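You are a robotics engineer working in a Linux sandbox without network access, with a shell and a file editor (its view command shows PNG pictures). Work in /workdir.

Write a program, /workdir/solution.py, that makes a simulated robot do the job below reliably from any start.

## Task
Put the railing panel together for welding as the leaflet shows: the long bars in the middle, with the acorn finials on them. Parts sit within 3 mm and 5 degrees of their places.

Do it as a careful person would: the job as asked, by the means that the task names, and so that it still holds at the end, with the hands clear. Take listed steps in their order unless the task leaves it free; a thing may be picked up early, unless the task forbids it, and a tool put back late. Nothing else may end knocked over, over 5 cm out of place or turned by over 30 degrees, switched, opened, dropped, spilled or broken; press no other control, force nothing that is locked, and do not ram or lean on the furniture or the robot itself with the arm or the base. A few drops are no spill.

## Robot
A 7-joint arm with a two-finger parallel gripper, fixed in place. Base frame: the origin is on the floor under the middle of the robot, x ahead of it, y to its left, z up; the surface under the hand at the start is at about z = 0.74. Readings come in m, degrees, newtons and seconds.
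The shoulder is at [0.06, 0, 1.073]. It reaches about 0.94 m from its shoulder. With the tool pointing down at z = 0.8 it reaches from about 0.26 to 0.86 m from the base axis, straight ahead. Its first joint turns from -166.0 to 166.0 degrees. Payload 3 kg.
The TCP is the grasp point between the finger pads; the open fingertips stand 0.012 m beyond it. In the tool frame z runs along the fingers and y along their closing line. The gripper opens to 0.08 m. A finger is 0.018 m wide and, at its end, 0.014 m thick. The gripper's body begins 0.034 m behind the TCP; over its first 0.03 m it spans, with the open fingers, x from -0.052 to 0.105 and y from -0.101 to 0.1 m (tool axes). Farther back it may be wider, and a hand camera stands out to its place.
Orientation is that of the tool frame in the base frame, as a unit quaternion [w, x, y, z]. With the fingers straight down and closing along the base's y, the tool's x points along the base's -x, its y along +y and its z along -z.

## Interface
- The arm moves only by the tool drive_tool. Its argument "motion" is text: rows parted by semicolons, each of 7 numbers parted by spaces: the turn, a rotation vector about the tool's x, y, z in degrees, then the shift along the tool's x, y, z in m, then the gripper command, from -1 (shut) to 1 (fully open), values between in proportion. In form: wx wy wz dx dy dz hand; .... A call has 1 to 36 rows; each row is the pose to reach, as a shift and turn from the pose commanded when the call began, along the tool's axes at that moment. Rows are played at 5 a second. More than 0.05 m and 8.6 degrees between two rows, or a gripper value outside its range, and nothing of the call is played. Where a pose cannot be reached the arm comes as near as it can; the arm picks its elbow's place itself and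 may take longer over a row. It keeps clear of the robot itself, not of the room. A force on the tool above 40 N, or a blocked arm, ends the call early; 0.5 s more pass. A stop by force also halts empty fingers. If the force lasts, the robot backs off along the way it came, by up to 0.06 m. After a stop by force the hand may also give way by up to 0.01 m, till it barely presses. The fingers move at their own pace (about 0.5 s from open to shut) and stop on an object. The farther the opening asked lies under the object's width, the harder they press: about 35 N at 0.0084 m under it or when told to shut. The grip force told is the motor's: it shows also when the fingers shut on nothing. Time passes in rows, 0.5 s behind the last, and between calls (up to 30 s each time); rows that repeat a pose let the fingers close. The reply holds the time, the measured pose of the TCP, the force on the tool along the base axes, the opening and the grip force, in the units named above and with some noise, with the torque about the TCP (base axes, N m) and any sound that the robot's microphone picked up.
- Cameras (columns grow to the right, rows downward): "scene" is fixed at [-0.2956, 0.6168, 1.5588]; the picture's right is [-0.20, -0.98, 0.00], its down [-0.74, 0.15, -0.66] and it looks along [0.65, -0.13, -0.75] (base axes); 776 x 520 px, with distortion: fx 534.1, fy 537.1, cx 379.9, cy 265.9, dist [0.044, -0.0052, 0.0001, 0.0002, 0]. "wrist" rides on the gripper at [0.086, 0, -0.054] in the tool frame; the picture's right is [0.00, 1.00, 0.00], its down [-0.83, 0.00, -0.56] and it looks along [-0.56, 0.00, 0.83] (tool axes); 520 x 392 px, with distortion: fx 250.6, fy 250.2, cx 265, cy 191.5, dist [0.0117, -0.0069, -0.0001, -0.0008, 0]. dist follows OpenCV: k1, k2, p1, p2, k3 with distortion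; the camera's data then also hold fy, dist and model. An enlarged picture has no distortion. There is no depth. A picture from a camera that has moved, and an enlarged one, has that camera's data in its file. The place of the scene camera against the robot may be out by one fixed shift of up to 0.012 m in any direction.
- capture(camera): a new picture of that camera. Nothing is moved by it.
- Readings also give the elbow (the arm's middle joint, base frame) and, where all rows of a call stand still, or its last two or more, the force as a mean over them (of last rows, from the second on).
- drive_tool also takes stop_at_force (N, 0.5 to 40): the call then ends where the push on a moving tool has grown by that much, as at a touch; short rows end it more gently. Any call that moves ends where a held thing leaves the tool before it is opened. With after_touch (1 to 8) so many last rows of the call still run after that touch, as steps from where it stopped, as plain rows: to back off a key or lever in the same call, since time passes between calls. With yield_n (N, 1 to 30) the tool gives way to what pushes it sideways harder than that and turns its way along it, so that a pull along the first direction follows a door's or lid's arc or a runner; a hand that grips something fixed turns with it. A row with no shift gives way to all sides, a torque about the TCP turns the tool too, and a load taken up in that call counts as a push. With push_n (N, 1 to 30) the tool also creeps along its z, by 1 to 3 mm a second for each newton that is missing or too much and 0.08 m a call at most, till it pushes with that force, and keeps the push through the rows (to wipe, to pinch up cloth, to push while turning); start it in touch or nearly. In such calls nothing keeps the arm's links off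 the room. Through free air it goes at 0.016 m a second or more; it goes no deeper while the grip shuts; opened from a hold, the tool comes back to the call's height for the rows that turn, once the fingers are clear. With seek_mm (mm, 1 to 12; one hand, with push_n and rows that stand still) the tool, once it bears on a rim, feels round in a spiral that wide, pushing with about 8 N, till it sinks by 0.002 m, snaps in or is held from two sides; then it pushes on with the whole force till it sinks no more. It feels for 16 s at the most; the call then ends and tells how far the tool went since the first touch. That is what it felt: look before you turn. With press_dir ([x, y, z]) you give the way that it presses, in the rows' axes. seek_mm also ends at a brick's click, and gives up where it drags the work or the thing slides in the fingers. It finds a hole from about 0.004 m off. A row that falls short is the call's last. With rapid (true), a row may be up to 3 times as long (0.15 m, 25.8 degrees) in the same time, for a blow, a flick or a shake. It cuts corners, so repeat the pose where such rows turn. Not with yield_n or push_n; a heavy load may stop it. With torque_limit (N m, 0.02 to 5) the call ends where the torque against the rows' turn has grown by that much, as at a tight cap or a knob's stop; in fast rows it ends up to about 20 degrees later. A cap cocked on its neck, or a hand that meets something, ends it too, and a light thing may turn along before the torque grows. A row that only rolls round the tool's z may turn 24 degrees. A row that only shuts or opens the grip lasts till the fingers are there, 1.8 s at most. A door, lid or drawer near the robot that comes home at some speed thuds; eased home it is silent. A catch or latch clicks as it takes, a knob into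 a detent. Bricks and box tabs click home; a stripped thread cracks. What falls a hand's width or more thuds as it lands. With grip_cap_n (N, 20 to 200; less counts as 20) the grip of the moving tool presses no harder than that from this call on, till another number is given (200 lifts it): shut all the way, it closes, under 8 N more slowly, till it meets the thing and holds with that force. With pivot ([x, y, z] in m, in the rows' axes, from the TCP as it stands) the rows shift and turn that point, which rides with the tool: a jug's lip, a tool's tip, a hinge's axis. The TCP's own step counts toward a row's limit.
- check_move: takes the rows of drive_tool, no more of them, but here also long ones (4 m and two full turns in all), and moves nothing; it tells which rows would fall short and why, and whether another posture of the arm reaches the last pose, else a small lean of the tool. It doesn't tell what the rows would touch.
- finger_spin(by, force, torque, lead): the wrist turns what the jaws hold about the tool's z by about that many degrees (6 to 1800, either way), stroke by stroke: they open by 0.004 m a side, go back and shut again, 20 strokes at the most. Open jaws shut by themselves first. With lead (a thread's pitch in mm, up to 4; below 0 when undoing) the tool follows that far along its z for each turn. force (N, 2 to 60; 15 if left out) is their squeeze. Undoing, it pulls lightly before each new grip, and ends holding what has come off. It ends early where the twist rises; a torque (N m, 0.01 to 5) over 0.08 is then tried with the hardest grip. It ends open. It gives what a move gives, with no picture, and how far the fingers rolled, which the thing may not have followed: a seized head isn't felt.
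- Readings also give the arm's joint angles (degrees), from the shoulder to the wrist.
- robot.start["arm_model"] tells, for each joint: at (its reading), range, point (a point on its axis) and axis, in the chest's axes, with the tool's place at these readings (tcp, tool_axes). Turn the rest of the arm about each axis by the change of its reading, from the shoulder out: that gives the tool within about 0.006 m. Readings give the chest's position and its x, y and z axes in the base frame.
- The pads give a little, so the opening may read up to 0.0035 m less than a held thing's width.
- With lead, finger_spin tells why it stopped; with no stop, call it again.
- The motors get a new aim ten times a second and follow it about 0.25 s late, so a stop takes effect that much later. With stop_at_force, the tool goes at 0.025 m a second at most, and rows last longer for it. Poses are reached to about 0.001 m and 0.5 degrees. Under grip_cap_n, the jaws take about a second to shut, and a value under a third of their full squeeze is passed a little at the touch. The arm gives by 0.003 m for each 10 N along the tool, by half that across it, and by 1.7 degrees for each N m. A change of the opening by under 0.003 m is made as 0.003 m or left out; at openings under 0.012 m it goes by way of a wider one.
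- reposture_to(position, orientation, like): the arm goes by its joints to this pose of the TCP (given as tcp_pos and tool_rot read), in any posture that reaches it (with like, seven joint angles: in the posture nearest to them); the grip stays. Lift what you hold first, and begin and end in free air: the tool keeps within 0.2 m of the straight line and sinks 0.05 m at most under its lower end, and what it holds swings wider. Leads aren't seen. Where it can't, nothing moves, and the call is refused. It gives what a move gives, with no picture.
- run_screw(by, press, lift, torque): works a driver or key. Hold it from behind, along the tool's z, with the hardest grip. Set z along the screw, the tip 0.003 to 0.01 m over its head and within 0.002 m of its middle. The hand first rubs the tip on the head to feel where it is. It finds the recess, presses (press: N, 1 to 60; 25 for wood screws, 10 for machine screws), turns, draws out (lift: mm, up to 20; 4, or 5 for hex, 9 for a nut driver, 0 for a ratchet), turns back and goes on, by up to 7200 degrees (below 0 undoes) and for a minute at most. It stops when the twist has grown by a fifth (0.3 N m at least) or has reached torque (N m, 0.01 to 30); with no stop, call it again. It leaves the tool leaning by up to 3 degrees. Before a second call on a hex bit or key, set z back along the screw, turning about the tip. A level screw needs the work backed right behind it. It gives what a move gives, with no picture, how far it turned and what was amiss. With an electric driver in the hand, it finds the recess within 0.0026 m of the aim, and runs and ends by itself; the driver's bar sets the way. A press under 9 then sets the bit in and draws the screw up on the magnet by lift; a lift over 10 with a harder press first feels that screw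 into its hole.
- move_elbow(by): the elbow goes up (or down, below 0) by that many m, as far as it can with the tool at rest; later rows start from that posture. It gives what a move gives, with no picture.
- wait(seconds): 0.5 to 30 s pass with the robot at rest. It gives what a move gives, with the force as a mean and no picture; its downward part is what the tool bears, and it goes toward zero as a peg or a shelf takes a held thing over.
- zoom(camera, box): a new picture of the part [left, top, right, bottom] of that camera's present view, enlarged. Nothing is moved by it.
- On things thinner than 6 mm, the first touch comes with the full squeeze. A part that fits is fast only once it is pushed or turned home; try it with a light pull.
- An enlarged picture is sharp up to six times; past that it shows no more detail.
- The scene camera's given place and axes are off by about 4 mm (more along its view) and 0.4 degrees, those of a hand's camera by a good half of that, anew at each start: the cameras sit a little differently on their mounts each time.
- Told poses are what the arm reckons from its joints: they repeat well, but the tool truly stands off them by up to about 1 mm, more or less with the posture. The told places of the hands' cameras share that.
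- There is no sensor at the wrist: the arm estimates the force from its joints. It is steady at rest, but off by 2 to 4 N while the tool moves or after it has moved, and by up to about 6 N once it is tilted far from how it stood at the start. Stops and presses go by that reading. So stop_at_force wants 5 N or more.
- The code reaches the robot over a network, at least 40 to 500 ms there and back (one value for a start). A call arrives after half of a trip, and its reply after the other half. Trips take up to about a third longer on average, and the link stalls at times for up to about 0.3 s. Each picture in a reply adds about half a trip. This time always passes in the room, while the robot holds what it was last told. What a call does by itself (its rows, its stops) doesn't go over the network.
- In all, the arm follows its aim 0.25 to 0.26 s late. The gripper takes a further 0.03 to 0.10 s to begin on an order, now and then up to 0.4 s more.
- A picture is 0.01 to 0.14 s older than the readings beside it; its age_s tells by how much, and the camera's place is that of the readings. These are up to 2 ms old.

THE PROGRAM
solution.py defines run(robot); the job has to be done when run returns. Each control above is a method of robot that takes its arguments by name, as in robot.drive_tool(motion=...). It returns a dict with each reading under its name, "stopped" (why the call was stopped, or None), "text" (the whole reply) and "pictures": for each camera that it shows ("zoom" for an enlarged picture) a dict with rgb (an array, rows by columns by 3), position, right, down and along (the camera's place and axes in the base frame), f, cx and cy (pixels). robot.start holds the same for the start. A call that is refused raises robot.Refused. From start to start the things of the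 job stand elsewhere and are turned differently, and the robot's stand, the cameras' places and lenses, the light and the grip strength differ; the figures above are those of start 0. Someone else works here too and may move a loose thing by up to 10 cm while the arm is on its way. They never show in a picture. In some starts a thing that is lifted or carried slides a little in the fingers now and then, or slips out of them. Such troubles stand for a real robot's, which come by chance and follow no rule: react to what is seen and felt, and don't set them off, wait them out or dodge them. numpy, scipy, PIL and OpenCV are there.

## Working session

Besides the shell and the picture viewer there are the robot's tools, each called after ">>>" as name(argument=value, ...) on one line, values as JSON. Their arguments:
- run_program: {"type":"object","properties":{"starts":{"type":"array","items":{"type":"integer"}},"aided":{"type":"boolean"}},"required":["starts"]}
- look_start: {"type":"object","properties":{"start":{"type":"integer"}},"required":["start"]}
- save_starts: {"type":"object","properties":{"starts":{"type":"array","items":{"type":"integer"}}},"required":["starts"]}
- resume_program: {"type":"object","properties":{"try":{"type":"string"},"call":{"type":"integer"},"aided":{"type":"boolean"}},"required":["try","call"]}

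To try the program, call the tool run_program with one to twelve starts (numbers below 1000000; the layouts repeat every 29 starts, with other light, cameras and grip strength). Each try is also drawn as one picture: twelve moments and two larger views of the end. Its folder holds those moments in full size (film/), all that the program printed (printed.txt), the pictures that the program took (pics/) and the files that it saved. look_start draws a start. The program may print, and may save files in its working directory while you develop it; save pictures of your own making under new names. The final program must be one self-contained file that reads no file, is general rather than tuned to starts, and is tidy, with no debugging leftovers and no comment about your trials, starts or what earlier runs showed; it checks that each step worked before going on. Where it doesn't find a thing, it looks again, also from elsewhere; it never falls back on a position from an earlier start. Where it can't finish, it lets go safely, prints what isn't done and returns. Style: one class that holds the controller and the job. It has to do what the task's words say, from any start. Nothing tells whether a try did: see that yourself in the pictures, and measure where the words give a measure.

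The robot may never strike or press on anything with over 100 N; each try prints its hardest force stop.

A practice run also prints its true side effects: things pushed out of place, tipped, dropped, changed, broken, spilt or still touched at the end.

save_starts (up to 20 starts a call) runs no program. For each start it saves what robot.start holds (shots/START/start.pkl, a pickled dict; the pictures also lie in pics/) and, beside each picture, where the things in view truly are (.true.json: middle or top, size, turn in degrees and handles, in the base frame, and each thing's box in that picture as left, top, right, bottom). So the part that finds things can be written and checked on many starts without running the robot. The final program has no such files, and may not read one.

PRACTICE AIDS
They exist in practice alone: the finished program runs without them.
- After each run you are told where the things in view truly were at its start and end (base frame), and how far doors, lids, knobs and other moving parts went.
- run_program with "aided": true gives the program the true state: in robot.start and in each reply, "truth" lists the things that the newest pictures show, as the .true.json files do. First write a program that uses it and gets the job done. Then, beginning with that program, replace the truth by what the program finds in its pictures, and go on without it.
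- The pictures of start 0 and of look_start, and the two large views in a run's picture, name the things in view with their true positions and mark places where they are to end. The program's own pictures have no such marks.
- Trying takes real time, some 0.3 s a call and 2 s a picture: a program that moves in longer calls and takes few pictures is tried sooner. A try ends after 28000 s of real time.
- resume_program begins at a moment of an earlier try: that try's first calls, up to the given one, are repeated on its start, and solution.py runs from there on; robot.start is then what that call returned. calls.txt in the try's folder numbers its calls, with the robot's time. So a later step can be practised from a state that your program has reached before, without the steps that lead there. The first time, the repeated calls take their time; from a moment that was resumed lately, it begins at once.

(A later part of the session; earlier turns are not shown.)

```bash
cd /workdir && cat src/main.py | sed -n 330,650p
```

```text
                mount_view(view, self.mount)
                view.fields.pop("table")
            self.find_base(views)
        earlier = [part.p for part in self.loose if part.kind in self.SMALL_PARTS]
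        self.find_large_things(views)
        self.find_small_things(strange_places(views, self.table, self.obstacles()) + earlier)
        self.check_panel()

    def measure_load(self, views):
        """Measures how the held part sits in the fingers; false if it cannot be made out."""
        views = [Record(**{**vars(view), "usable": view.frame}) for view in views]
        x, y, z = self.axes.T
        covers, (part,) = [views[0].hand, *self.panel()], self.held()
        best = (None, 0.0)
        for angles, enough in (((0,), 0.75), ((-2, 2, -5, 5), 0.55), ((-9, 9, -14, 14, -20, 20, -30, 30), 0.0)):
            for swivel in (turn(y * np.radians(angle)) for angle in angles):
                guess = slide(moved(part, self.p + swivel @ (part.p - self.p), swivel @ part.axes), views, covers, [x, z], 0.008)[0]
                fitted = fit(guess, views, covers, [(x, 0.002), (z, 0.002), (y, 0.001)], [(y, 3), (x, 1), (z, 0.3)], 0.002)
                best = max(best, fitted, key=lambda pair: pair[1])
            if best[1] > enough:
                break
        part, share = best
        if share > 0.4:
            self.load = moved(part, (part.p - self.p) @ self.axes, self.axes.T @ part.axes)
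        return share > 0.4

    def locate(self, place, views):
        """Where pictures show a place, going by the base and by the tips of the bars that guide the part."""
        found, shifts = self.refit_base(views, search=not place.guides), []
        for k in place.guides:
            bar = thing(BARS[k], self.base.p + self.base.axes @ [HOLES[k], 0, (BAR_FOOT + BAR_TOPS[k]) / 2])
            covers = [body for body in self.panel() + self.held() if np.linalg.norm(body.p - bar.p) > 0.001]
            tip = slide(tip_of(bar), views, covers, FLAT, 0.004)[0]
            tip, share = fit(tip, views, covers, [(d, 0.003) for d in FLAT] + [(UP, 0.0003)])
            if share > 0.55:
                shifts.append((tip.p - bar.p) * [1, 1, 0])
        if not found and not shifts:
            raise Setback("the base is not where it was")
        seat = self.seat(place)
        return moved(seat, seat.p + np.mean(shifts, axis=0)) if shifts and not (found and place.kind == "ring") else seat

    def misfit(self, place):
        """By how many tolerances pictures show a part off its place, infinite if they don't show it there; and the part."""
        seat = self.seat(place)
        views = self.examine(seat.p, seat.shape.reach + 0.02, self.base)
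        covers = [self.base, *(self.seat(other) for other in self.placed if other is not place)]
        turns = [(UP, 5)] if place.kind in ("ring", "rail") else [(d, 1) for d in FLAT]
        guesses = (seat, slide(seat, views, covers, FLAT, 0.008 if place.kind == "ring" else 0.003)[0])
        part, share = best_of(fit(guess, views, covers, [(d, 0.002) for d in FLAT] + [(UP, 0.001)], turns) for guess in guesses)[0]
        return max(np.linalg.norm(part.p - seat.p) / 0.003, turn_between(part.axes, seat.axes) / 5) if share > 0.45 else np.inf, part

    # Handling

    def pick(self, move):
        """Takes a part, looking at it and at the room around it on the way down."""
        part, others = move.part, self.obstacles(without=move.part)
        p, axes, self.opening = move.pick
        near = neighbours(part.p, others, 0.15)
        just_over = tops([part])[:, 2].max() + 0.007 - lowest(p, axes, finger_boxes(self.opening, self.opening))
        self.travel(p + 0.075 * UP, axes)
        for next_height in (just_over, 0):
            view = self.look()
            seen, share = refind(part, [view], near, 0.012)
            if share < 0.33 or share + overlap(seen, [view], self.table, [telling(view, self.table, others)]) < 1:
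                if self.setbacks < 4:
                    raise Setback(f"the {part.kind} is not where it was")
                seen = part
            if self.setbacks < 2 and places_near(p, 0.07, strange_places([view], self.table, others + [seen], outlined)):
                raise Setback(f"something new lies next to the {part.kind}")
            change = seen.axes @ part.axes.T
            p, axes, part = np.append((seen.p + change @ (p - part.p))[:2], p[2]), change @ axes, seen
            if next_height:
                self.go((p + 0.07 * UP, axes), (p + next_height * UP, axes), step=0.02)
        if not self.feel(p, axes, 9):
            if self.p[2] > p[2] + 0.002:
                raise Setback(f"the hand met something on its way to the {part.kind}")
            self.rise(0.001)
        self.set_opening(0.0)
        if abs(self.width + 0.0005 - move.grip.width) > 0.0045:
            raise Setback(f"the fingers did not close on the {part.kind}")
        self.loose = [other for other in self.loose if other is not move.part]
        self.load = moved(part, -move.grip.p @ move.grip.axes, move.grip.axes.T)
        self.rise(0.035)

    def way_down(self, goal):
        """How to let the held part go at a goal, as it sits in the fingers now; None if the hand has no room."""
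        grip = hold(-self.load.p @ self.load.axes, self.load.axes.T, self.width + 0.0005, 0)
        return plan_release(goal, grip, tops(neighbours(goal.body.p, self.obstacles(), 0.4)), self.floor, 60, self.axes)[1]

    def way_in(self, place, seat):
        release = self.way_down(Record(body=seat, fall=place.fall, care=place.care))
        if not release:
            raise Setback(f"the hand has no room to set the {place.kind} in")
        return release

    def beside_panel(self, p, gap):
        """A point to the side of the panel: on the hand's side, unless the table ends there."""
        across = self.base.axes[:, 1] * np.copysign(gap, (self.p - self.base.p) @ self.base.axes[:, 1])
        return max((p + across, p - across), key=lambda q: min(table_inset(self.table, q), 0.03))

    def line_up(self, place):
        """Brings the held part just over the way into its place; returns how to let it go there.

        The place is measured in the same pictures as the part, unless the part would hide it or the camera look level."""
        lift, seat = UP * (place.entry + 0.02), self.seat(place)
        mouth = seat.p + lift - UP * (np.abs(seat.axes[2]) @ seat.shape.half)
        release = self.way_in(place, seat)
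        heading, pitch, _ = attitude(release.axes)
        in_sight = place.kind != "rail" and -32 < pitch < 22
        if place.kind == "rail":
            self.fly(within_reach(self.beside_panel(release.p + lift + 0.08 * UP, 0.14), release.axes), release.axes)
            seat = self.locate(place, [self.look()])
        elif np.linalg.norm((release.p - self.p)[:2]) > 0.1:
            self.fly(within_reach(self.beside_panel(release.p + lift, 0.09), release.axes), release.axes)
        if place.kind != "rail" and not in_sight:
            self.fly(release.p + lift - 0.032 * level(heading), pointing(heading, max(pitch, 15)))
            seat = self.locate(place, [self.look(), self.look(mouth - 0.02 * UP, 0.04)])
        for _ in range(4):
            self.travel(release.p + lift, release.axes)
            views = [self.look()] if place.kind == "rail" else [self.look(), self.look(mouth, 0.04)]
            if not self.measure_load(views):
                raise Setback(f"the {place.kind} sits askew in the fingers")
            if in_sight:
                seat = self.locate(place, views)
            release = self.way_in(place, seat)
            if np.linalg.norm(release.p + lift - self.p) < 0.008 and turn_between(self.axes, release.axes) < 4:
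                return release
        raise Setback(f"the {place.kind} does not hold still in the fingers")

    def insert(self, place):
        """Lowers the held part into its place as far as the hand has room, and lets it go."""
        for aim in self.AIMS:
            release = self.line_up(place)
            p, axes = release.p + self.base.axes @ [*aim, 0] / 1000, release.axes
            self.go((p + UP * (place.entry + 0.006), axes))
            mouth = self.load.p - axes[2] * (np.abs(place.axes[2]) @ self.load.shape.half)
            miss = (self.p - self.aim[0] + (self.axes - self.aim[1]) @ mouth) * [1, 1, 0]
            self.feel(p - miss + UP * (release.rise or -0.002), axes, 9)
            if place.kind == "rail":
                self.measure_load([self.look()])
            if self.p[2] < p[2] + release.rise + 0.005 and (place.kind != "rail" or abs(self.held()[0].axes[2, 0]) < 0.03):
                self.let_go()
                return
            self.rise(0.01)
        raise Setback(f"the {place.kind} does not go in")

    def let_go(self):
        """Eases the fingers so that they guide the part as it sinks, then opens them and draws them off."""
        self.load, width = None, self.width
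        self.set_opening(width + 0.0013)
        self.set_opening(width + GAPE)
        away = UP if abs(self.axes[2, 1]) < 0.3 else -self.axes[:, 2]
        self.go((self.aim[0] + 0.03 * away, self.aim[1]), step=0.012)

    def set_down(self, goal):
        """Puts the held part down on a free spot of the table; false if the hand can't hold it that way."""
        if not (release := self.way_down(goal)):
            return False
        self.travel(release.p + 0.05 * UP, release.axes)
        view = self.look()
        measured = self.measure_load([view])
        things = [q for q in strange_places([view], self.table, self.obstacles() + self.held(), outlined) if distance(goal.body, q) < 0.04]
        if not things:
            if not (release := self.way_down(goal)):
                return False
            self.travel(release.p + (0.02 if measured else 0.05) * UP, release.axes)
            self.feel(release.p + UP * (release.rise - 0.0005), release.axes, 7)
            if not measured or self.p[2] < release.p[2] + release.rise + 0.006:
                self.let_go()
                self.loose.append(goal.body)
                return True
        self.fixtures += [thing("unknown", q) for q in things or [goal.body.p]]
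        raise Setback(f"the spot for the {self.load.kind} is taken")

    def resting_places(self, part, rests=None, fall=0.003, choice=1):
        """Goals on free spots of the table where a part can be taken again with ease; so many for each way it can rest."""
        points = tops(self.obstacles(without=part))
        spots = [polar(bearing(self.base.p) + a, r, 0) for a in range(-80, 81, 4) for r in np.arange(0.44, 0.7, 0.03)]
        for rest in rests or steady_rests(part.kind, self.floor):
            for heading in (90, 270, 135, 45, 225, 315, 0, 180)[:1 if stands(rest) else 8]:
                rated = []
                for spot in spots:
                    body = moved(rest, rest.p + spot, turn(UP * np.radians(bearing(spot) + heading)) @ rest.axes)
                    room, ease = comfort(body, points, self.base, self.table)
                    if room > 0.045:
                        rated.append((body, ease - 0.1 * np.linalg.norm(body.p - part.p)))
                for body, _ in best_of(rated, choice):
                    yield Record(body=body, fall=fall, care=1000)

    def put_aside(self):
        """Empties the hand on a free spot of the table: with the part at rest if that can be, else as it hangs."""
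        for part in self.held():
            hanging = moved(part, UP * (self.floor - (part.shape.skin @ part.axes[2]).min()))
            if not any(map(self.set_down, itertools.chain(self.resting_places(part), self.resting_places(part, [hanging], 0.03)))):
                raise Setback(f"there is no spot to put the {part.kind} down")

    def push_clear(self, part):
        """Slides a part that can't be gripped to where it lies more freely; false if there is no way to."""
        if not (push := plan_push(part, self.obstacles(without=part), self.base, self.table)):
            return False
        self.opening = push.opening
        self.travel(push.p + 0.06 * UP, push.axes)
        if self.feel(push.p, push.axes, 9):
            self.set_opening(push.squeeze)
            self.play([(push.p + push.shift, push.axes)], 0.005, stop_at_force=14)
            self.set_opening(push.opening)
            self.go((self.aim[0] - push.run_up / 2 * unit(push.shift), push.axes))
        self.rise(0.05)
        self.set_opening(0.06)
        self.survey()
        return True

    def carry(self, part, goals):
        """Moves a part to the first of some goals on the table that the hand can bring it to; false if there is none."""
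        for goal in goals:
            if move := plan_move([part], goal, self.obstacles(), self.floor)[1]:
                self.pick(move)
                if not self.set_down(goal):
                    self.put_aside()
                return True
        return False

    def restage(self, part, good_for=lambda body: True):
        """Moves a part to a spot that serves the purpose better; false if there is no way to.

        A rail that stands on its edge is let go so far atilt that it falls flat."""
        if part.kind != "rail" or abs(part.axes[2, 2]) > 0.5:
            return self.carry(part, (goal for goal in self.resting_places(part) if good_for(goal.body)))
        goals = self.resting_places(part, [rolled(standing("rail", self.floor), 55)], 0.015, 25)
        if carried := self.carry(part, sorted(goals, key=lambda goal: plan_move([part], goal, self.obstacles(), self.floor)[0])[:1]):
            self.survey()
        return carried

    def plan_for(self, parts, place, bodies):
        """The best move of one of the parts to a place, with some of the allowed slide kept in hand; and its cost."""
        goal = Record(body=self.seat(place), fall=max(place.fall - 0.004, 0), care=place.care)
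        return plan_move(parts, goal, bodies, self.floor)

    def make_room(self):
        """Before the bars go up, moves the parts that they would keep the hand from."""
        for part in [part for part in self.loose if "bar" not in part.kind and distance(self.base, part.p) < 0.16]:
            step = max(k for k, place in enumerate(SLOTS) if place.kind == part.kind)
            later = [*self.fixtures, self.base, *map(self.seat, SLOTS[:step])]
            nearer = moved(part, part.p + 0.008 * level(heading_of(self.base.p - part.p)))
            if not self.plan_for([nearer], SLOTS[step], later)[1]:
                self.restage(part, lambda body: self.plan_for([body], SLOTS[step], later)[1])

    def prepare(self, place):
        """The move that brings a part to a place; a part that lies badly, or another one in its way, is put aside first."""
        if self.setbacks == 2 and place.kind in self.SMALL_PARTS and not any(part.kind == place.kind for part in self.loose):
            self.search_ledges(place.kind)
        for part in [part for part in self.loose if distance(thing("room", self.base.p, self.base.axes, OVER_BASE), tops([part])).min() < 0]:
            if any(part is other for other in self.loose) and not self.restage(part):
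                self.push_clear(part)
        for _ in range(6):
            parts = sorted((part for part in self.loose if part.kind == place.kind), key=lambda part: radius_of(part.p))
            if not parts:
                raise Setback(f"no {place.kind} is to be seen")
            if move := self.plan_for(parts, place, self.obstacles())[1]:
                return move
            if not any(self.restage(part, lambda body: self.plan_for([body], place, self.obstacles(without=part))[1]) for part in parts):
                in_the_way = [other for part in parts for other in neighbours(part.p, self.loose, 0.06) if other.kind != place.kind]
                if not any(map(self.restage, in_the_way)) and not any(map(self.push_clear, parts)):
                    break
        raise Setback(f"the hand cannot get at the {place.kind}")

    def install(self, place):
        """Brings a part to its place and checks that it sits there; one that sits a little off is set in again."""
        self.unwind()
        if not self.placed:
            self.make_room()
        move = self.prepare(place)
        for _ in range(3):
            self.pick(move)
            self.insert(place)
            self.placed.append(place)
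            misfit, part = self.misfit(place)
            if misfit < 1:
                return
            self.placed.pop()
            if misfit == np.inf:
                raise Setback(f"the {place.kind} is not seen at its place")
            if not (move := self.plan_for([part], place, self.obstacles())[1]):
                break
        print(f"The {place.kind} sits a little off its place.")
        self.placed.append(place)

    def clear_hand(self):
        """Gets the hand away from where a step failed, and empties it."""
        if not self.load:
            self.set_opening(self.opening or max(self.width + TIGHT_GAPE, 0.03))
        self.rise(0.03)
        self.put_aside()

    def attempt(self, *steps):
        """Takes steps in turn; false if one of them met a setback."""
        try:
            for step in steps:
                step()
        except (Setback, self.robot.Refused) as setback:
            print(f"Setback: {setback}.")
            self.setbacks += 1
            return False
        return True

    def assemble(self):
        while places := self.open_places():
            self.install(places[0])
            self.setbacks = 0

    def build(self):
        """Does the job, starting over with a fresh look after each setback, and leaves the hand empty and clear."""
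        done = self.attempt(self.survey, self.assemble)
        while not done and self.setbacks < 8:
            done = self.attempt(self.clear_hand, self.survey, self.assemble)
        any(self.attempt(self.clear_hand, self.withdraw) for _ in range(3))
        if places := self.open_places():
            print("Not done:", ", ".join(place.kind for place in places))
```

```bash
cd /workdir && cat src/geo.py src/shapes.py src/body.py src/rec.py src/tail.py
```

```text
import contextlib
import itertools
from types import SimpleNamespace as Record

import cv2
import numpy as np
from scipy import ndimage
from scipy.optimize import least_squares
from scipy.spatial.transform import Rotation

UP = np.array([0.0, 0.0, 1.0])
SHOULDER = np.array([0.06, 0.0, 1.073])
UPPER_ARM, FOREARM, WRIST_OFFSET, WRIST_TO_TCP = 0.3266, 0.3928, 0.088, 0.207


def unit(v):
    return v / np.maximum(np.linalg.norm(v, axis=-1, keepdims=True), 1e-12)


def turn(vector):
    """Rotation matrix of a rotation vector in radians."""
    return cv2.Rodrigues(np.asarray(vector, float))[0]


def turn_vector(matrix):
    return Rotation.from_matrix(matrix).as_rotvec()


def level(heading):
    """Level unit vector at a heading in degrees."""
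    return np.array([np.cos(np.radians(heading)), np.sin(np.radians(heading)), 0.0])


def heading_of(v):
    return float(np.degrees(np.arctan2(v[1], v[0])))


def angle_between(a, b):
    return float(np.degrees(np.arccos(np.clip(a @ b, -1, 1))))


def turn_between(a, b):
    """Degrees of turn between two sets of axes."""
    return float(np.degrees(np.arccos(np.clip((np.sum(a * b) - 1) / 2, -1, 1))))


def wrap(angle, period=360.0):
    return (angle + period / 2) % period - period / 2


def pointing(heading, pitch=0.0, roll=0.0):
    """Tool axes with the camera side toward `heading`; a positive pitch swings the fingertips that way."""
    x = level(heading)
    straight = np.column_stack([x, np.cross(-UP, x), -UP])
    return straight @ turn([np.radians(roll), 0, 0]) @ turn([0, np.radians(pitch), 0])


def bearing(p):
    return heading_of(p - SHOULDER)


def attitude(axes):
    """Heading, pitch and roll of tool axes, as `pointing` takes them."""
    heading, roll = heading_of(axes[:, 1]) + 90, -np.degrees(np.arcsin(axes[2, 1]))
    x, _, z = pointing(heading, 0, roll).T
    return np.array([heading, np.degrees(np.arctan2(axes[:, 2] @ x, axes[:, 2] @ z)), roll])


def posture(p, axes):
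    """How the arm stands, with its elbow up, at a tool pose."""
    z = axes[:, 2]
    back = p - WRIST_TO_TCP * z
    forearm = level(bearing(back)) - 0.3 * UP
    for _ in range(4):
        offset = unit(forearm - (forearm @ z) * z)
        wrist = back - WRIST_OFFSET * offset
        stretch = np.linalg.norm(wrist - SHOULDER)
        out = (wrist - SHOULDER) / stretch
        over = unit(UP - out[2] * out)
        span = min(stretch, UPPER_ARM + FOREARM)
        along = (UPPER_ARM ** 2 - FOREARM ** 2 + span ** 2) / (2 * span)
        elbow = SHOULDER + along * out + np.sqrt(max(UPPER_ARM ** 2 - along ** 2, 0.0)) * over
        link = unit(wrist - elbow)
        forearm = 0.978 * link - 0.21 * unit(UP - link[2] * link)
    left = unit(np.cross(forearm, z) * np.sign(forearm @ offset))
    return Record(elbow=elbow, wrist=wrist, stretch=stretch, forearm=forearm, offset=offset, left=left,
                  twist=angle_between(left, level(bearing(wrist) + 90)), bend=angle_between(forearm, z),
                  spin=wrap(np.degrees(np.arctan2(offset @ axes[:, 1], -offset @ axes[:, 0])) + 45))


def radius_of(p):
    """Level distance from the axis about which the arm swings."""
    return float(np.hypot(*(p - SHOULDER)[:2]))


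def polar(heading, radius, z):
    return np.append((SHOULDER + radius * level(heading))[:2], z)


def within_reach(p, axes):
    """A place, drawn toward the robot as far as the arm needs to hold the tool there."""
    while posture(p, axes).stretch > 0.7 and radius_of(p) > 0.3:
        p = p - 0.005 * level(bearing(p))
    return p
def box(low, high, rounding=0.0, bore=0.0):
    """A box. Its edges along x may be rounded, and it may be drilled for the bars."""
    low, high = np.array(low, float), np.array(high, float)
    return Record(round=False, centre=(low + high) / 2, half=(high - low) / 2, rounding=rounding, bore=bore)


def circle_edges(centre, radius, below, above, sharp, count=48):
    """Edges round a level circle between two faces, each given by its (outward, upward) normal."""
    out = np.array([level(a) for a in (np.arange(count) + 0.5) * 360 / count])
    faces = [n[0] * out + n[1] * UP for n in (below, above)]
    return np.column_stack([centre + radius * out, np.cross(UP, out), *faces, np.full(count, sharp)])


def line_edges(a, b, one, other, sharp, step=0.004):
    """Edges along a straight line between two faces."""
    a, b = np.array(a, float), np.array(b, float)
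    count = max(1, round(np.linalg.norm(b - a) / step))
    points = a + np.outer((np.arange(count) + 0.5) / count, b - a)
    return np.column_stack([points, np.tile([*unit(b - a), *one, *other, sharp], (count, 1))])


def turned_shape(profile, tone, bore=0.0, socket=0.0, step=0.002):
    """A body of revolution about z from its outer (radius, height) profile in mm, centred on its middle."""
    profile = np.array(profile, float) / 1000
    profile[:, 1] -= profile[-1, 1] / 2
    run = unit(np.diff(profile, axis=0))
    normals = [(0, -1), *np.column_stack([run[:, 1], -run[:, 0]]), (0, 1)]
    edges = []
    for (r, z), below, above in zip(profile, normals, normals[1:]):
        edges.append(circle_edges(z * UP, r, below, above, np.dot(below, above) < 0.85))
    for (r0, z0), (r1, z1), n in zip(profile, profile[1:], normals[1:]):
        for a in np.arange(0, 360, 7.5):
            faces = [n[0] * level(a + side) + n[1] * UP for side in (-3.75, 3.75)]
            edges.append(line_edges(r0 * level(a) + z0 * UP, r1 * level(a) + z1 * UP, *faces, False, step))
    half = profile[-1, 1]
    if bore or socket:
        edges.append(circle_edges(-half * UP, bore or socket, (0, -1), (-1, 0), True))
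    if bore:
        edges.append(circle_edges(half * UP, bore, (0, 1), (-1, 0), True))
    solid = Record(round=True, radii=profile[:, 0], heights=profile[:, 1], bore=bore)
    size, edges = np.array([profile[:, 0].max(), profile[:, 0].max(), half]), np.vstack(edges)
    return Record(solids=[solid], edges=edges, skin=edges[::2, :3], tone=tone, half=size, reach=np.linalg.norm(size[1:]))


def box_edges(solid):
    edges, rounding = [], solid.rounding
    for axis in range(3):
        along, one, other = np.roll(np.eye(3), -axis, axis=0)
        for a, b in itertools.product((one, -one), (other, -other)):
            middle, span = solid.centre + (a + b) * solid.half, along * solid.half
            if axis or not rounding:
                edges.append(line_edges(middle - span, middle + span, a, b, True))
                continue
            fan = [a * np.cos(t) + b * np.sin(t) for t in np.linspace(0, np.pi / 2, 7)]
            for n0, n1 in zip(fan, fan[1:]):
                point = middle + rounding * (unit(n0 + n1) - a - b)
                edges.append(line_edges(point - span, point + span, n0, n1, False))
    return edges


def block_shape(boxes, tone):
    """A body of boxes, the first of which may be a drilled tube."""
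    tube, edges = boxes[0], [edge for solid in boxes for edge in box_edges(solid)]
    for x in HOLES if tube.bore else ():
        for side in (-1, 1):
            edges.append(circle_edges(tube.centre + [x, 0, side * tube.half[2]], tube.bore, (0, side), (0, side), True))
    skin = [solid.centre + solid.half * np.array(list(itertools.product(*(np.linspace(-1, 1, int(h / 0.004) + 2) for h in solid.half))))
            for solid in boxes]
    size = np.max([np.abs(solid.centre) + solid.half for solid in boxes], axis=0)
    return Record(solids=boxes, edges=np.vstack(edges), skin=np.vstack(skin), tone=tone, half=size, reach=np.linalg.norm(size))


def bar_shape(length):
    return turned_shape([(6.3, 0), (8, 2), (8, length - 2), (6.3, length)], "steel", bore=0.006, step=0.004)


PITCH = 0.066
HOLES = PITCH * np.array([-1.5, -0.5, 0.5, 1.5])
RACK_HOLES = 0.05 * np.array([-1.5, -0.5, 0.5, 1.5])
SOCKET = [(12, 0), (12, 16.5), (7, 21)]
BALL = [(14 * np.sin(a), 33 - 14 * np.cos(a)) for a in np.radians(np.linspace(32, 177, 16))]
ACORN = [(11, 22.5), (13, 25), (13.5, 28.5), (12.9, 33), (11.2, 38), (8.7, 42), (5.2, 46), (1.9, 49)]
SHAPES = {
    "long bar": bar_shape(180),
    "short bar": bar_shape(152),
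    "sleeve": turned_shape([(11.7, 0), (12.5, 0.8), (12.5, 24.2), (11.7, 25)], "steel", bore=0.0086),
    "ring": turned_shape([(24, 0), (24, 20)], "black", bore=0.0215),
    "ball finial": turned_shape(SOCKET + BALL, "black", socket=0.0086),
    "acorn finial": turned_shape(SOCKET + ACORN, "brass", socket=0.0086),
    "rail": block_shape([box([-0.125, -0.015, -0.0075], [0.125, 0.015, 0.0075], 0.002, 0.0085)], "steel"),
    "base": block_shape([box([-0.14, -0.02, 0.006], [0.14, 0.02, 0.036], 0.003, 0.008), box([-0.14, -0.06, 0], [-0.1, 0.06, 0.006]),
                         box([0.1, -0.06, 0], [0.14, 0.06, 0.006])], "steel"),
    "rack": block_shape([box([-0.1, -0.023, 0], [0.1, 0.023, 0.03])], "wood"),
    "tray": block_shape([box([-0.11, -0.035, 0], [0.11, 0.035, 0.004]), box([-0.11, -0.027, 0.004], [0.11, -0.017, 0.014]),
                         box([-0.11, 0.017, 0.004], [0.11, 0.027, 0.014])], "wood"),
    "unknown": turned_shape([(20, 0), (20, 60)], "any"),
    "leaflet": block_shape([box([-0.21, 0, 0], [0.21, 0.003, 0.297])], "paper"),
}


def thing(kind, p, axes=np.eye(3), shape=None):
    return Record(kind=kind, shape=shape or SHAPES[kind], p=np.array(p, float), axes=np.array(axes, float))


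def moved(body, p, axes=None):
    return thing(body.kind, p, body.axes if axes is None else axes, body.shape)


def distance(body, points, hollow=False):
    """Signed distance of points from a body; never more than the true one."""
    local = (points - body.p) @ body.axes
    gaps = []
    for solid in body.shape.solids:
        if solid.round:
            r, z = np.hypot(local[..., 0], local[..., 1]), local[..., 2]
            side, end = r - np.interp(z, solid.heights, solid.radii), np.abs(z) - solid.heights[-1]
            if hollow and solid.bore:
                side = np.maximum(side, solid.bore - r)
            over = np.stack([side, end], axis=-1)
        else:
            over = np.abs(local - solid.centre) - solid.half
            corner = over[..., 1:] + solid.rounding
            side = np.linalg.norm(np.maximum(corner, 0), axis=-1) + np.minimum(corner.max(axis=-1), 0) - solid.rounding
            if hollow and solid.bore:
                side = np.maximum(side, solid.bore - np.hypot(np.abs(local[..., :1] - HOLES).min(axis=-1), local[..., 1]))
            over = np.stack([side, over[..., 0]], axis=-1)
        gaps.append(np.linalg.norm(np.maximum(over, 0), axis=-1) + np.minimum(over.max(axis=-1), 0))
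    return np.min(gaps, axis=0)


def loose_shape(boxes):
    size = np.max([np.abs(solid.centre) + solid.half for solid in boxes], axis=0)
    return Record(solids=boxes, half=size, reach=np.linalg.norm(size))


def tops(bodies):
    """Points on the bodies' upper sides: the highest in each 2 mm square."""
    points = np.vstack([np.zeros((0, 3))] + [body.p + body.shape.skin @ body.axes.T for body in bodies])
    points = points[np.argsort(-points[:, 2])]
    return points[np.unique(np.round(points[:, :2] / 0.002) @ [1, 10000], return_index=True)[1]]


def spans(*rows):
    """Boxes as (box, low or high, axis) in m, from rows of x, y and z ranges in mm."""
    return np.array(rows, float).reshape(-1, 3, 2).transpose(0, 2, 1) / 1000


FINGER = spans((-9, 9, 0, 14, -9, 12), (-9.5, 9.5, 6, 23, -20, -7), (-10.5, 10.5, 12, 29, -36, -17))
PALM = spans((-20, 20, -101, 101, -52, -34), (-24, 24, -102, 102, -75, -52), (-32, 32, -104, 104, -125, -75),
             (-52, -28, -17, 17, -86, -44.5), (68, 105, -15, 15, -80, -47), (80, 98, -15, 15, -47, -38),
             (30, 75, -6, 6, -110, -72), (-46, 46, -90, 46, -160, -105))
WRIST = spans((-50, 135, -50, 56, -82, 52))
LOWER_ARM = spans((-55, 55, 30, 130, -170, 52), (-58, 58, -58, 100, -400, -170))
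CORNERS = np.array(list(itertools.product((0, 1), repeat=3)))


def finger_boxes(narrowest, widest, margin=0.0):
    """The room, in tool axes, that the fingers take between two openings, with a margin on all but their inner faces."""
    right = FINGER + [[-margin, narrowest / 2, -margin], [margin, widest / 2 + margin, min(margin, 0.004)]]
    left = right.copy()
    left[:, :, 1] = -right[:, ::-1, 1]
    return np.vstack([left, right])


def grown(boxes, margin):
    return boxes + [[-margin], [margin]]


def arm_frames(p, axes, margin):
    """The wrist and the forearm as (origin, axes, boxes)."""
    arm = posture(p, axes)
    return [(arm.wrist, np.column_stack([arm.offset, arm.left, axes[:, 2]]), grown(WRIST, margin)),
            (arm.wrist, np.column_stack([np.cross(arm.left, arm.forearm), arm.left, arm.forearm]), grown(LOWER_ARM, margin))]


def headroom(frames, points):
    """How far boxes, given as (origin, axes, boxes), can sink till they meet one of the points; below 0 if they must rise."""
    room = np.inf
    for origin, axes, boxes in frames:
        corners = origin + boxes[:, CORNERS, range(3)].reshape(-1, 3) @ axes.T
        under = points[((points > corners.min(axis=0)) & (points < corners.max(axis=0)))[:, :2].all(axis=1)]
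        rise = np.where(np.abs(axes[2]) < 1e-9, 1e-9, axes[2])
        faces, local = np.sort(boxes / rise, axis=1)[..., None], (axes / rise).T @ (under - origin).T
        enter, leave = (faces[:, 0] - local).max(axis=1), (faces[:, 1] - local).min(axis=1)
        room = min(room, enter[enter <= leave].min(initial=np.inf))
    return room


def lowest(p, axes, boxes):
    return p[2] + (boxes[:, CORNERS, range(3)] @ axes[2]).min()


# ---- development only ----
import pickle, time, traceback
class Recorder:
    def __init__(s, robot):
        s._r = robot; s.start = robot.start; s.Refused = robot.Refused; s.log = []; s.last = robot.start; s.tag = ''; s.truth = {}
        s._keep('start', {}, robot.start)
    def _keep(s, name, k, r):
        pics = {c: {a: b for a, b in p.items() if a != 'rgb'} for c, p in r.get('pictures', {}).items()}
        for c, p in r.get('pictures', {}).items():
            pics[c]['file'] = 'p%03d_%s.png' % (len(s.log), c)
        if 'tcp_pos' in r: s.last = r
        s.log.append(dict(name=name, args=k, tag=s.tag, pics=pics, reply={a: b for a, b in r.items() if a != 'pictures'},
                          tcp=s.last['tcp_pos'], rot=s.last['tool_rot'], width=s.last['width']))
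    def __getattr__(s, name):
        f = getattr(s._r, name)
        def call(**k):
            r = f(**k); s._keep(name, k, r); return r
        return call
    def save(s):
        pickle.dump(s.log, open('log.pkl', 'wb'))
def run(robot):
    robot=Recorder(robot)
    import io,contextlib
    buf=io.StringIO();G=globals();t0=time.time()
    np.set_printoptions(precision=1,suppress=True,linewidth=200)
    def desc(b): return '%s %s z%s h%.0f'%(b.kind,np.round(b.p*1e3,1),np.round(b.axes[:,2],2).tolist(),heading_of(b.axes[:,0]))
    def note(*a): print('[%d %.0fs]'%(len(robot.log)-1,robot.last['time_s']),*a)
    G['note']=note
    def hook(owner,name,before=None,after=None):
        if owner and not hasattr(owner,name): return
        f=getattr(owner,name) if owner else G[name]
        def g(*a,**k):
            old=robot.tag
            if owner and name in TAGS: robot.tag=name
            c=before(*a,**k) if before else None
            try: r=f(*a,**k)
            finally: robot.tag=old
            if after: after(r,c,*a,**k)
            return r
        if owner: setattr(owner,name,g)
        else: G[name]=g
    TAGS=('sweep','calibrate','study','find_bars','pick','line_up','insert','set_down','misfit','clear_hand','push_clear','search_ledges','find_lying','unwind')
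    P=PanelBuilder;S=Record(share=None,shares=[],merits=[])
    def keep(r,c,*a,**k): S.share=round(r[1],2);S.shares.append(S.share)
    hook(None,'fit',after=keep)
    hook(None,'identify',after=lambda r,c,*a:S.merits.append(round(r[1],2)))
    hook(P,'search_ledges',before=lambda s,k:S.merits.clear(),after=lambda r,c,s,k:note('ledges',k,[desc(b) for b in s.loose if b.kind==k],len(S.merits),sorted(S.merits)[-4:]))
    for n in ('sweep','find_bars','clear_hand','insert','unwind'): hook(P,n)
    hook(P,'calibrate',after=lambda r,c,s:note('mount',s.mount*1e3,desc(s.base)))
    def surveyed(r,c,s):
        note('survey', 'cpu %.0f'%time.process_time(),'missing',{k:s.missing(k) for k in HOLDS if s.missing(k)},[b.kind if b.kind!='unknown' else (b.p[:2]*1e3).round().tolist() for b in s.fixtures],desc(s.base))
        print('     ','; '.join('%s%s %.0f %.0f'%(b.kind[:5],'' if (abs(b.axes[2,2])>.9)!=(b.kind=='ring') else '(toppled)',*b.p[:2]*1e3) for b in s.loose))
    hook(P,'survey',after=surveyed)
    hook(P,'study',before=lambda s,p,**k:(S.merits.clear(),list(s.loose+s.fixtures))[1],after=lambda r,c,s,p,**k:note('study',p*1e3,k or '',[desc(b) for b in s.loose+s.fixtures if not any(b is o for o in c)],S.merits))
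    hook(P,'install',before=lambda s,p:note('=====',p.kind,round(p.centre[0],3)))
    hook(P,'pick',before=lambda s,m:(S.shares.clear(),note('pick',desc(m.part),'att',attitude(m.pick[1]),'grip',m.grip.p*1e3,'rel',attitude(m.release.axes),m.release.margin,round(m.release.rise,3))),after=lambda r,c,s,m:note('  gripped',s.width,S.shares))
    hook(P,'measure_load',before=lambda s,v:(S.shares.clear(),s.load)[1],after=lambda r,c,s,v:note('  load',(s.load.p-c.p)*1e3,np.degrees(turn_vector(s.load.axes@c.axes.T)),r,max(S.shares)))
    hook(P,'locate',before=lambda s,*a:(S.shares.clear(),s.base)[1],after=lambda r,c,s,p,v:note('  base',(s.base.p-c.p)*1e3,'%.2f'%wrap(heading_of(s.base.axes[:,0])-heading_of(c.axes[:,0])),'tips',(r.p-s.seat(p).p)*1e3,S.shares))
    hook(P,'line_up',after=lambda r,c,s,p:note('  release',attitude(r.axes),r.margin,round(r.rise,4)))
    hook(P,'feel',after=lambda r,c,s,p,*a:note('  feel',r,(s.p-p)*1e3,robot.last['ft_force']))
    def fitted(r,c,s,p,*a):
        seat=s.seat(p);note('  misfit',p.kind,round(r[0],2),S.shares[-2:],(r[1].p-seat.p)@s.base.axes*1e3,np.degrees(turn_vector(r[1].axes@seat.axes.T))@s.base.axes)
    hook(P,'misfit',after=fitted)
    hook(P,'set_down',before=lambda s,g:note('set down',desc(g.body)))
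    def played(r,c,s,*a,**k):
        if not r and 'stop_at_force' not in k: note('  STOP',robot.last['stopped'],robot.last['joint angles'],robot.last['ft_force'])
    hook(P,'play',after=played)
    hook(P,'push_clear',before=lambda s,p:note('push',desc(p)))
    hook(None,'plan_push',after=lambda r,c,*a:note('  plan',r and (r.p*1e3,attitude(r.axes),r.shift*1e3,r.opening,r.squeeze)))
    hook(P,'find_lying',before=lambda s,*a:S.shares.clear(),after=lambda r,c,s,k,v:note('lying',k,r and desc(s.loose[-1]),S.shares))
    hook(P,'withdraw',before=lambda s:note('withdraw',s.joints))
    def looked(r,c,s,*a,**k): robot.log[-1]['world']=dict(mount=s.mount,things=[(b.kind,b.p,b.axes) for b in s.obstacles()],load=s.load and (s.load.kind,s.load.p,s.load.axes),floor=s.floor,white=s.table and s.table.white)
    hook(P,'look',after=looked)
    with contextlib.redirect_stdout(buf):
        try: (G.get('job') or (lambda r:PanelBuilder(r).build()))(robot)
        except Exception: traceback.print_exc(file=buf)
        note('thuds',[(i,l['tag']) for i,l in enumerate(robot.log) if 'thud' in l['reply'].get('text','')])
        note('end real %.0f cpu %.0f'%(time.time()-t0,time.process_time()))
    open('out.txt','w').write(buf.getvalue()); robot.save()
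    print('\n'.join(l for l in buf.getvalue().split('\n') if l.startswith(('Setback','Not done','The ')) or 'Error' in l)[-600:])
```

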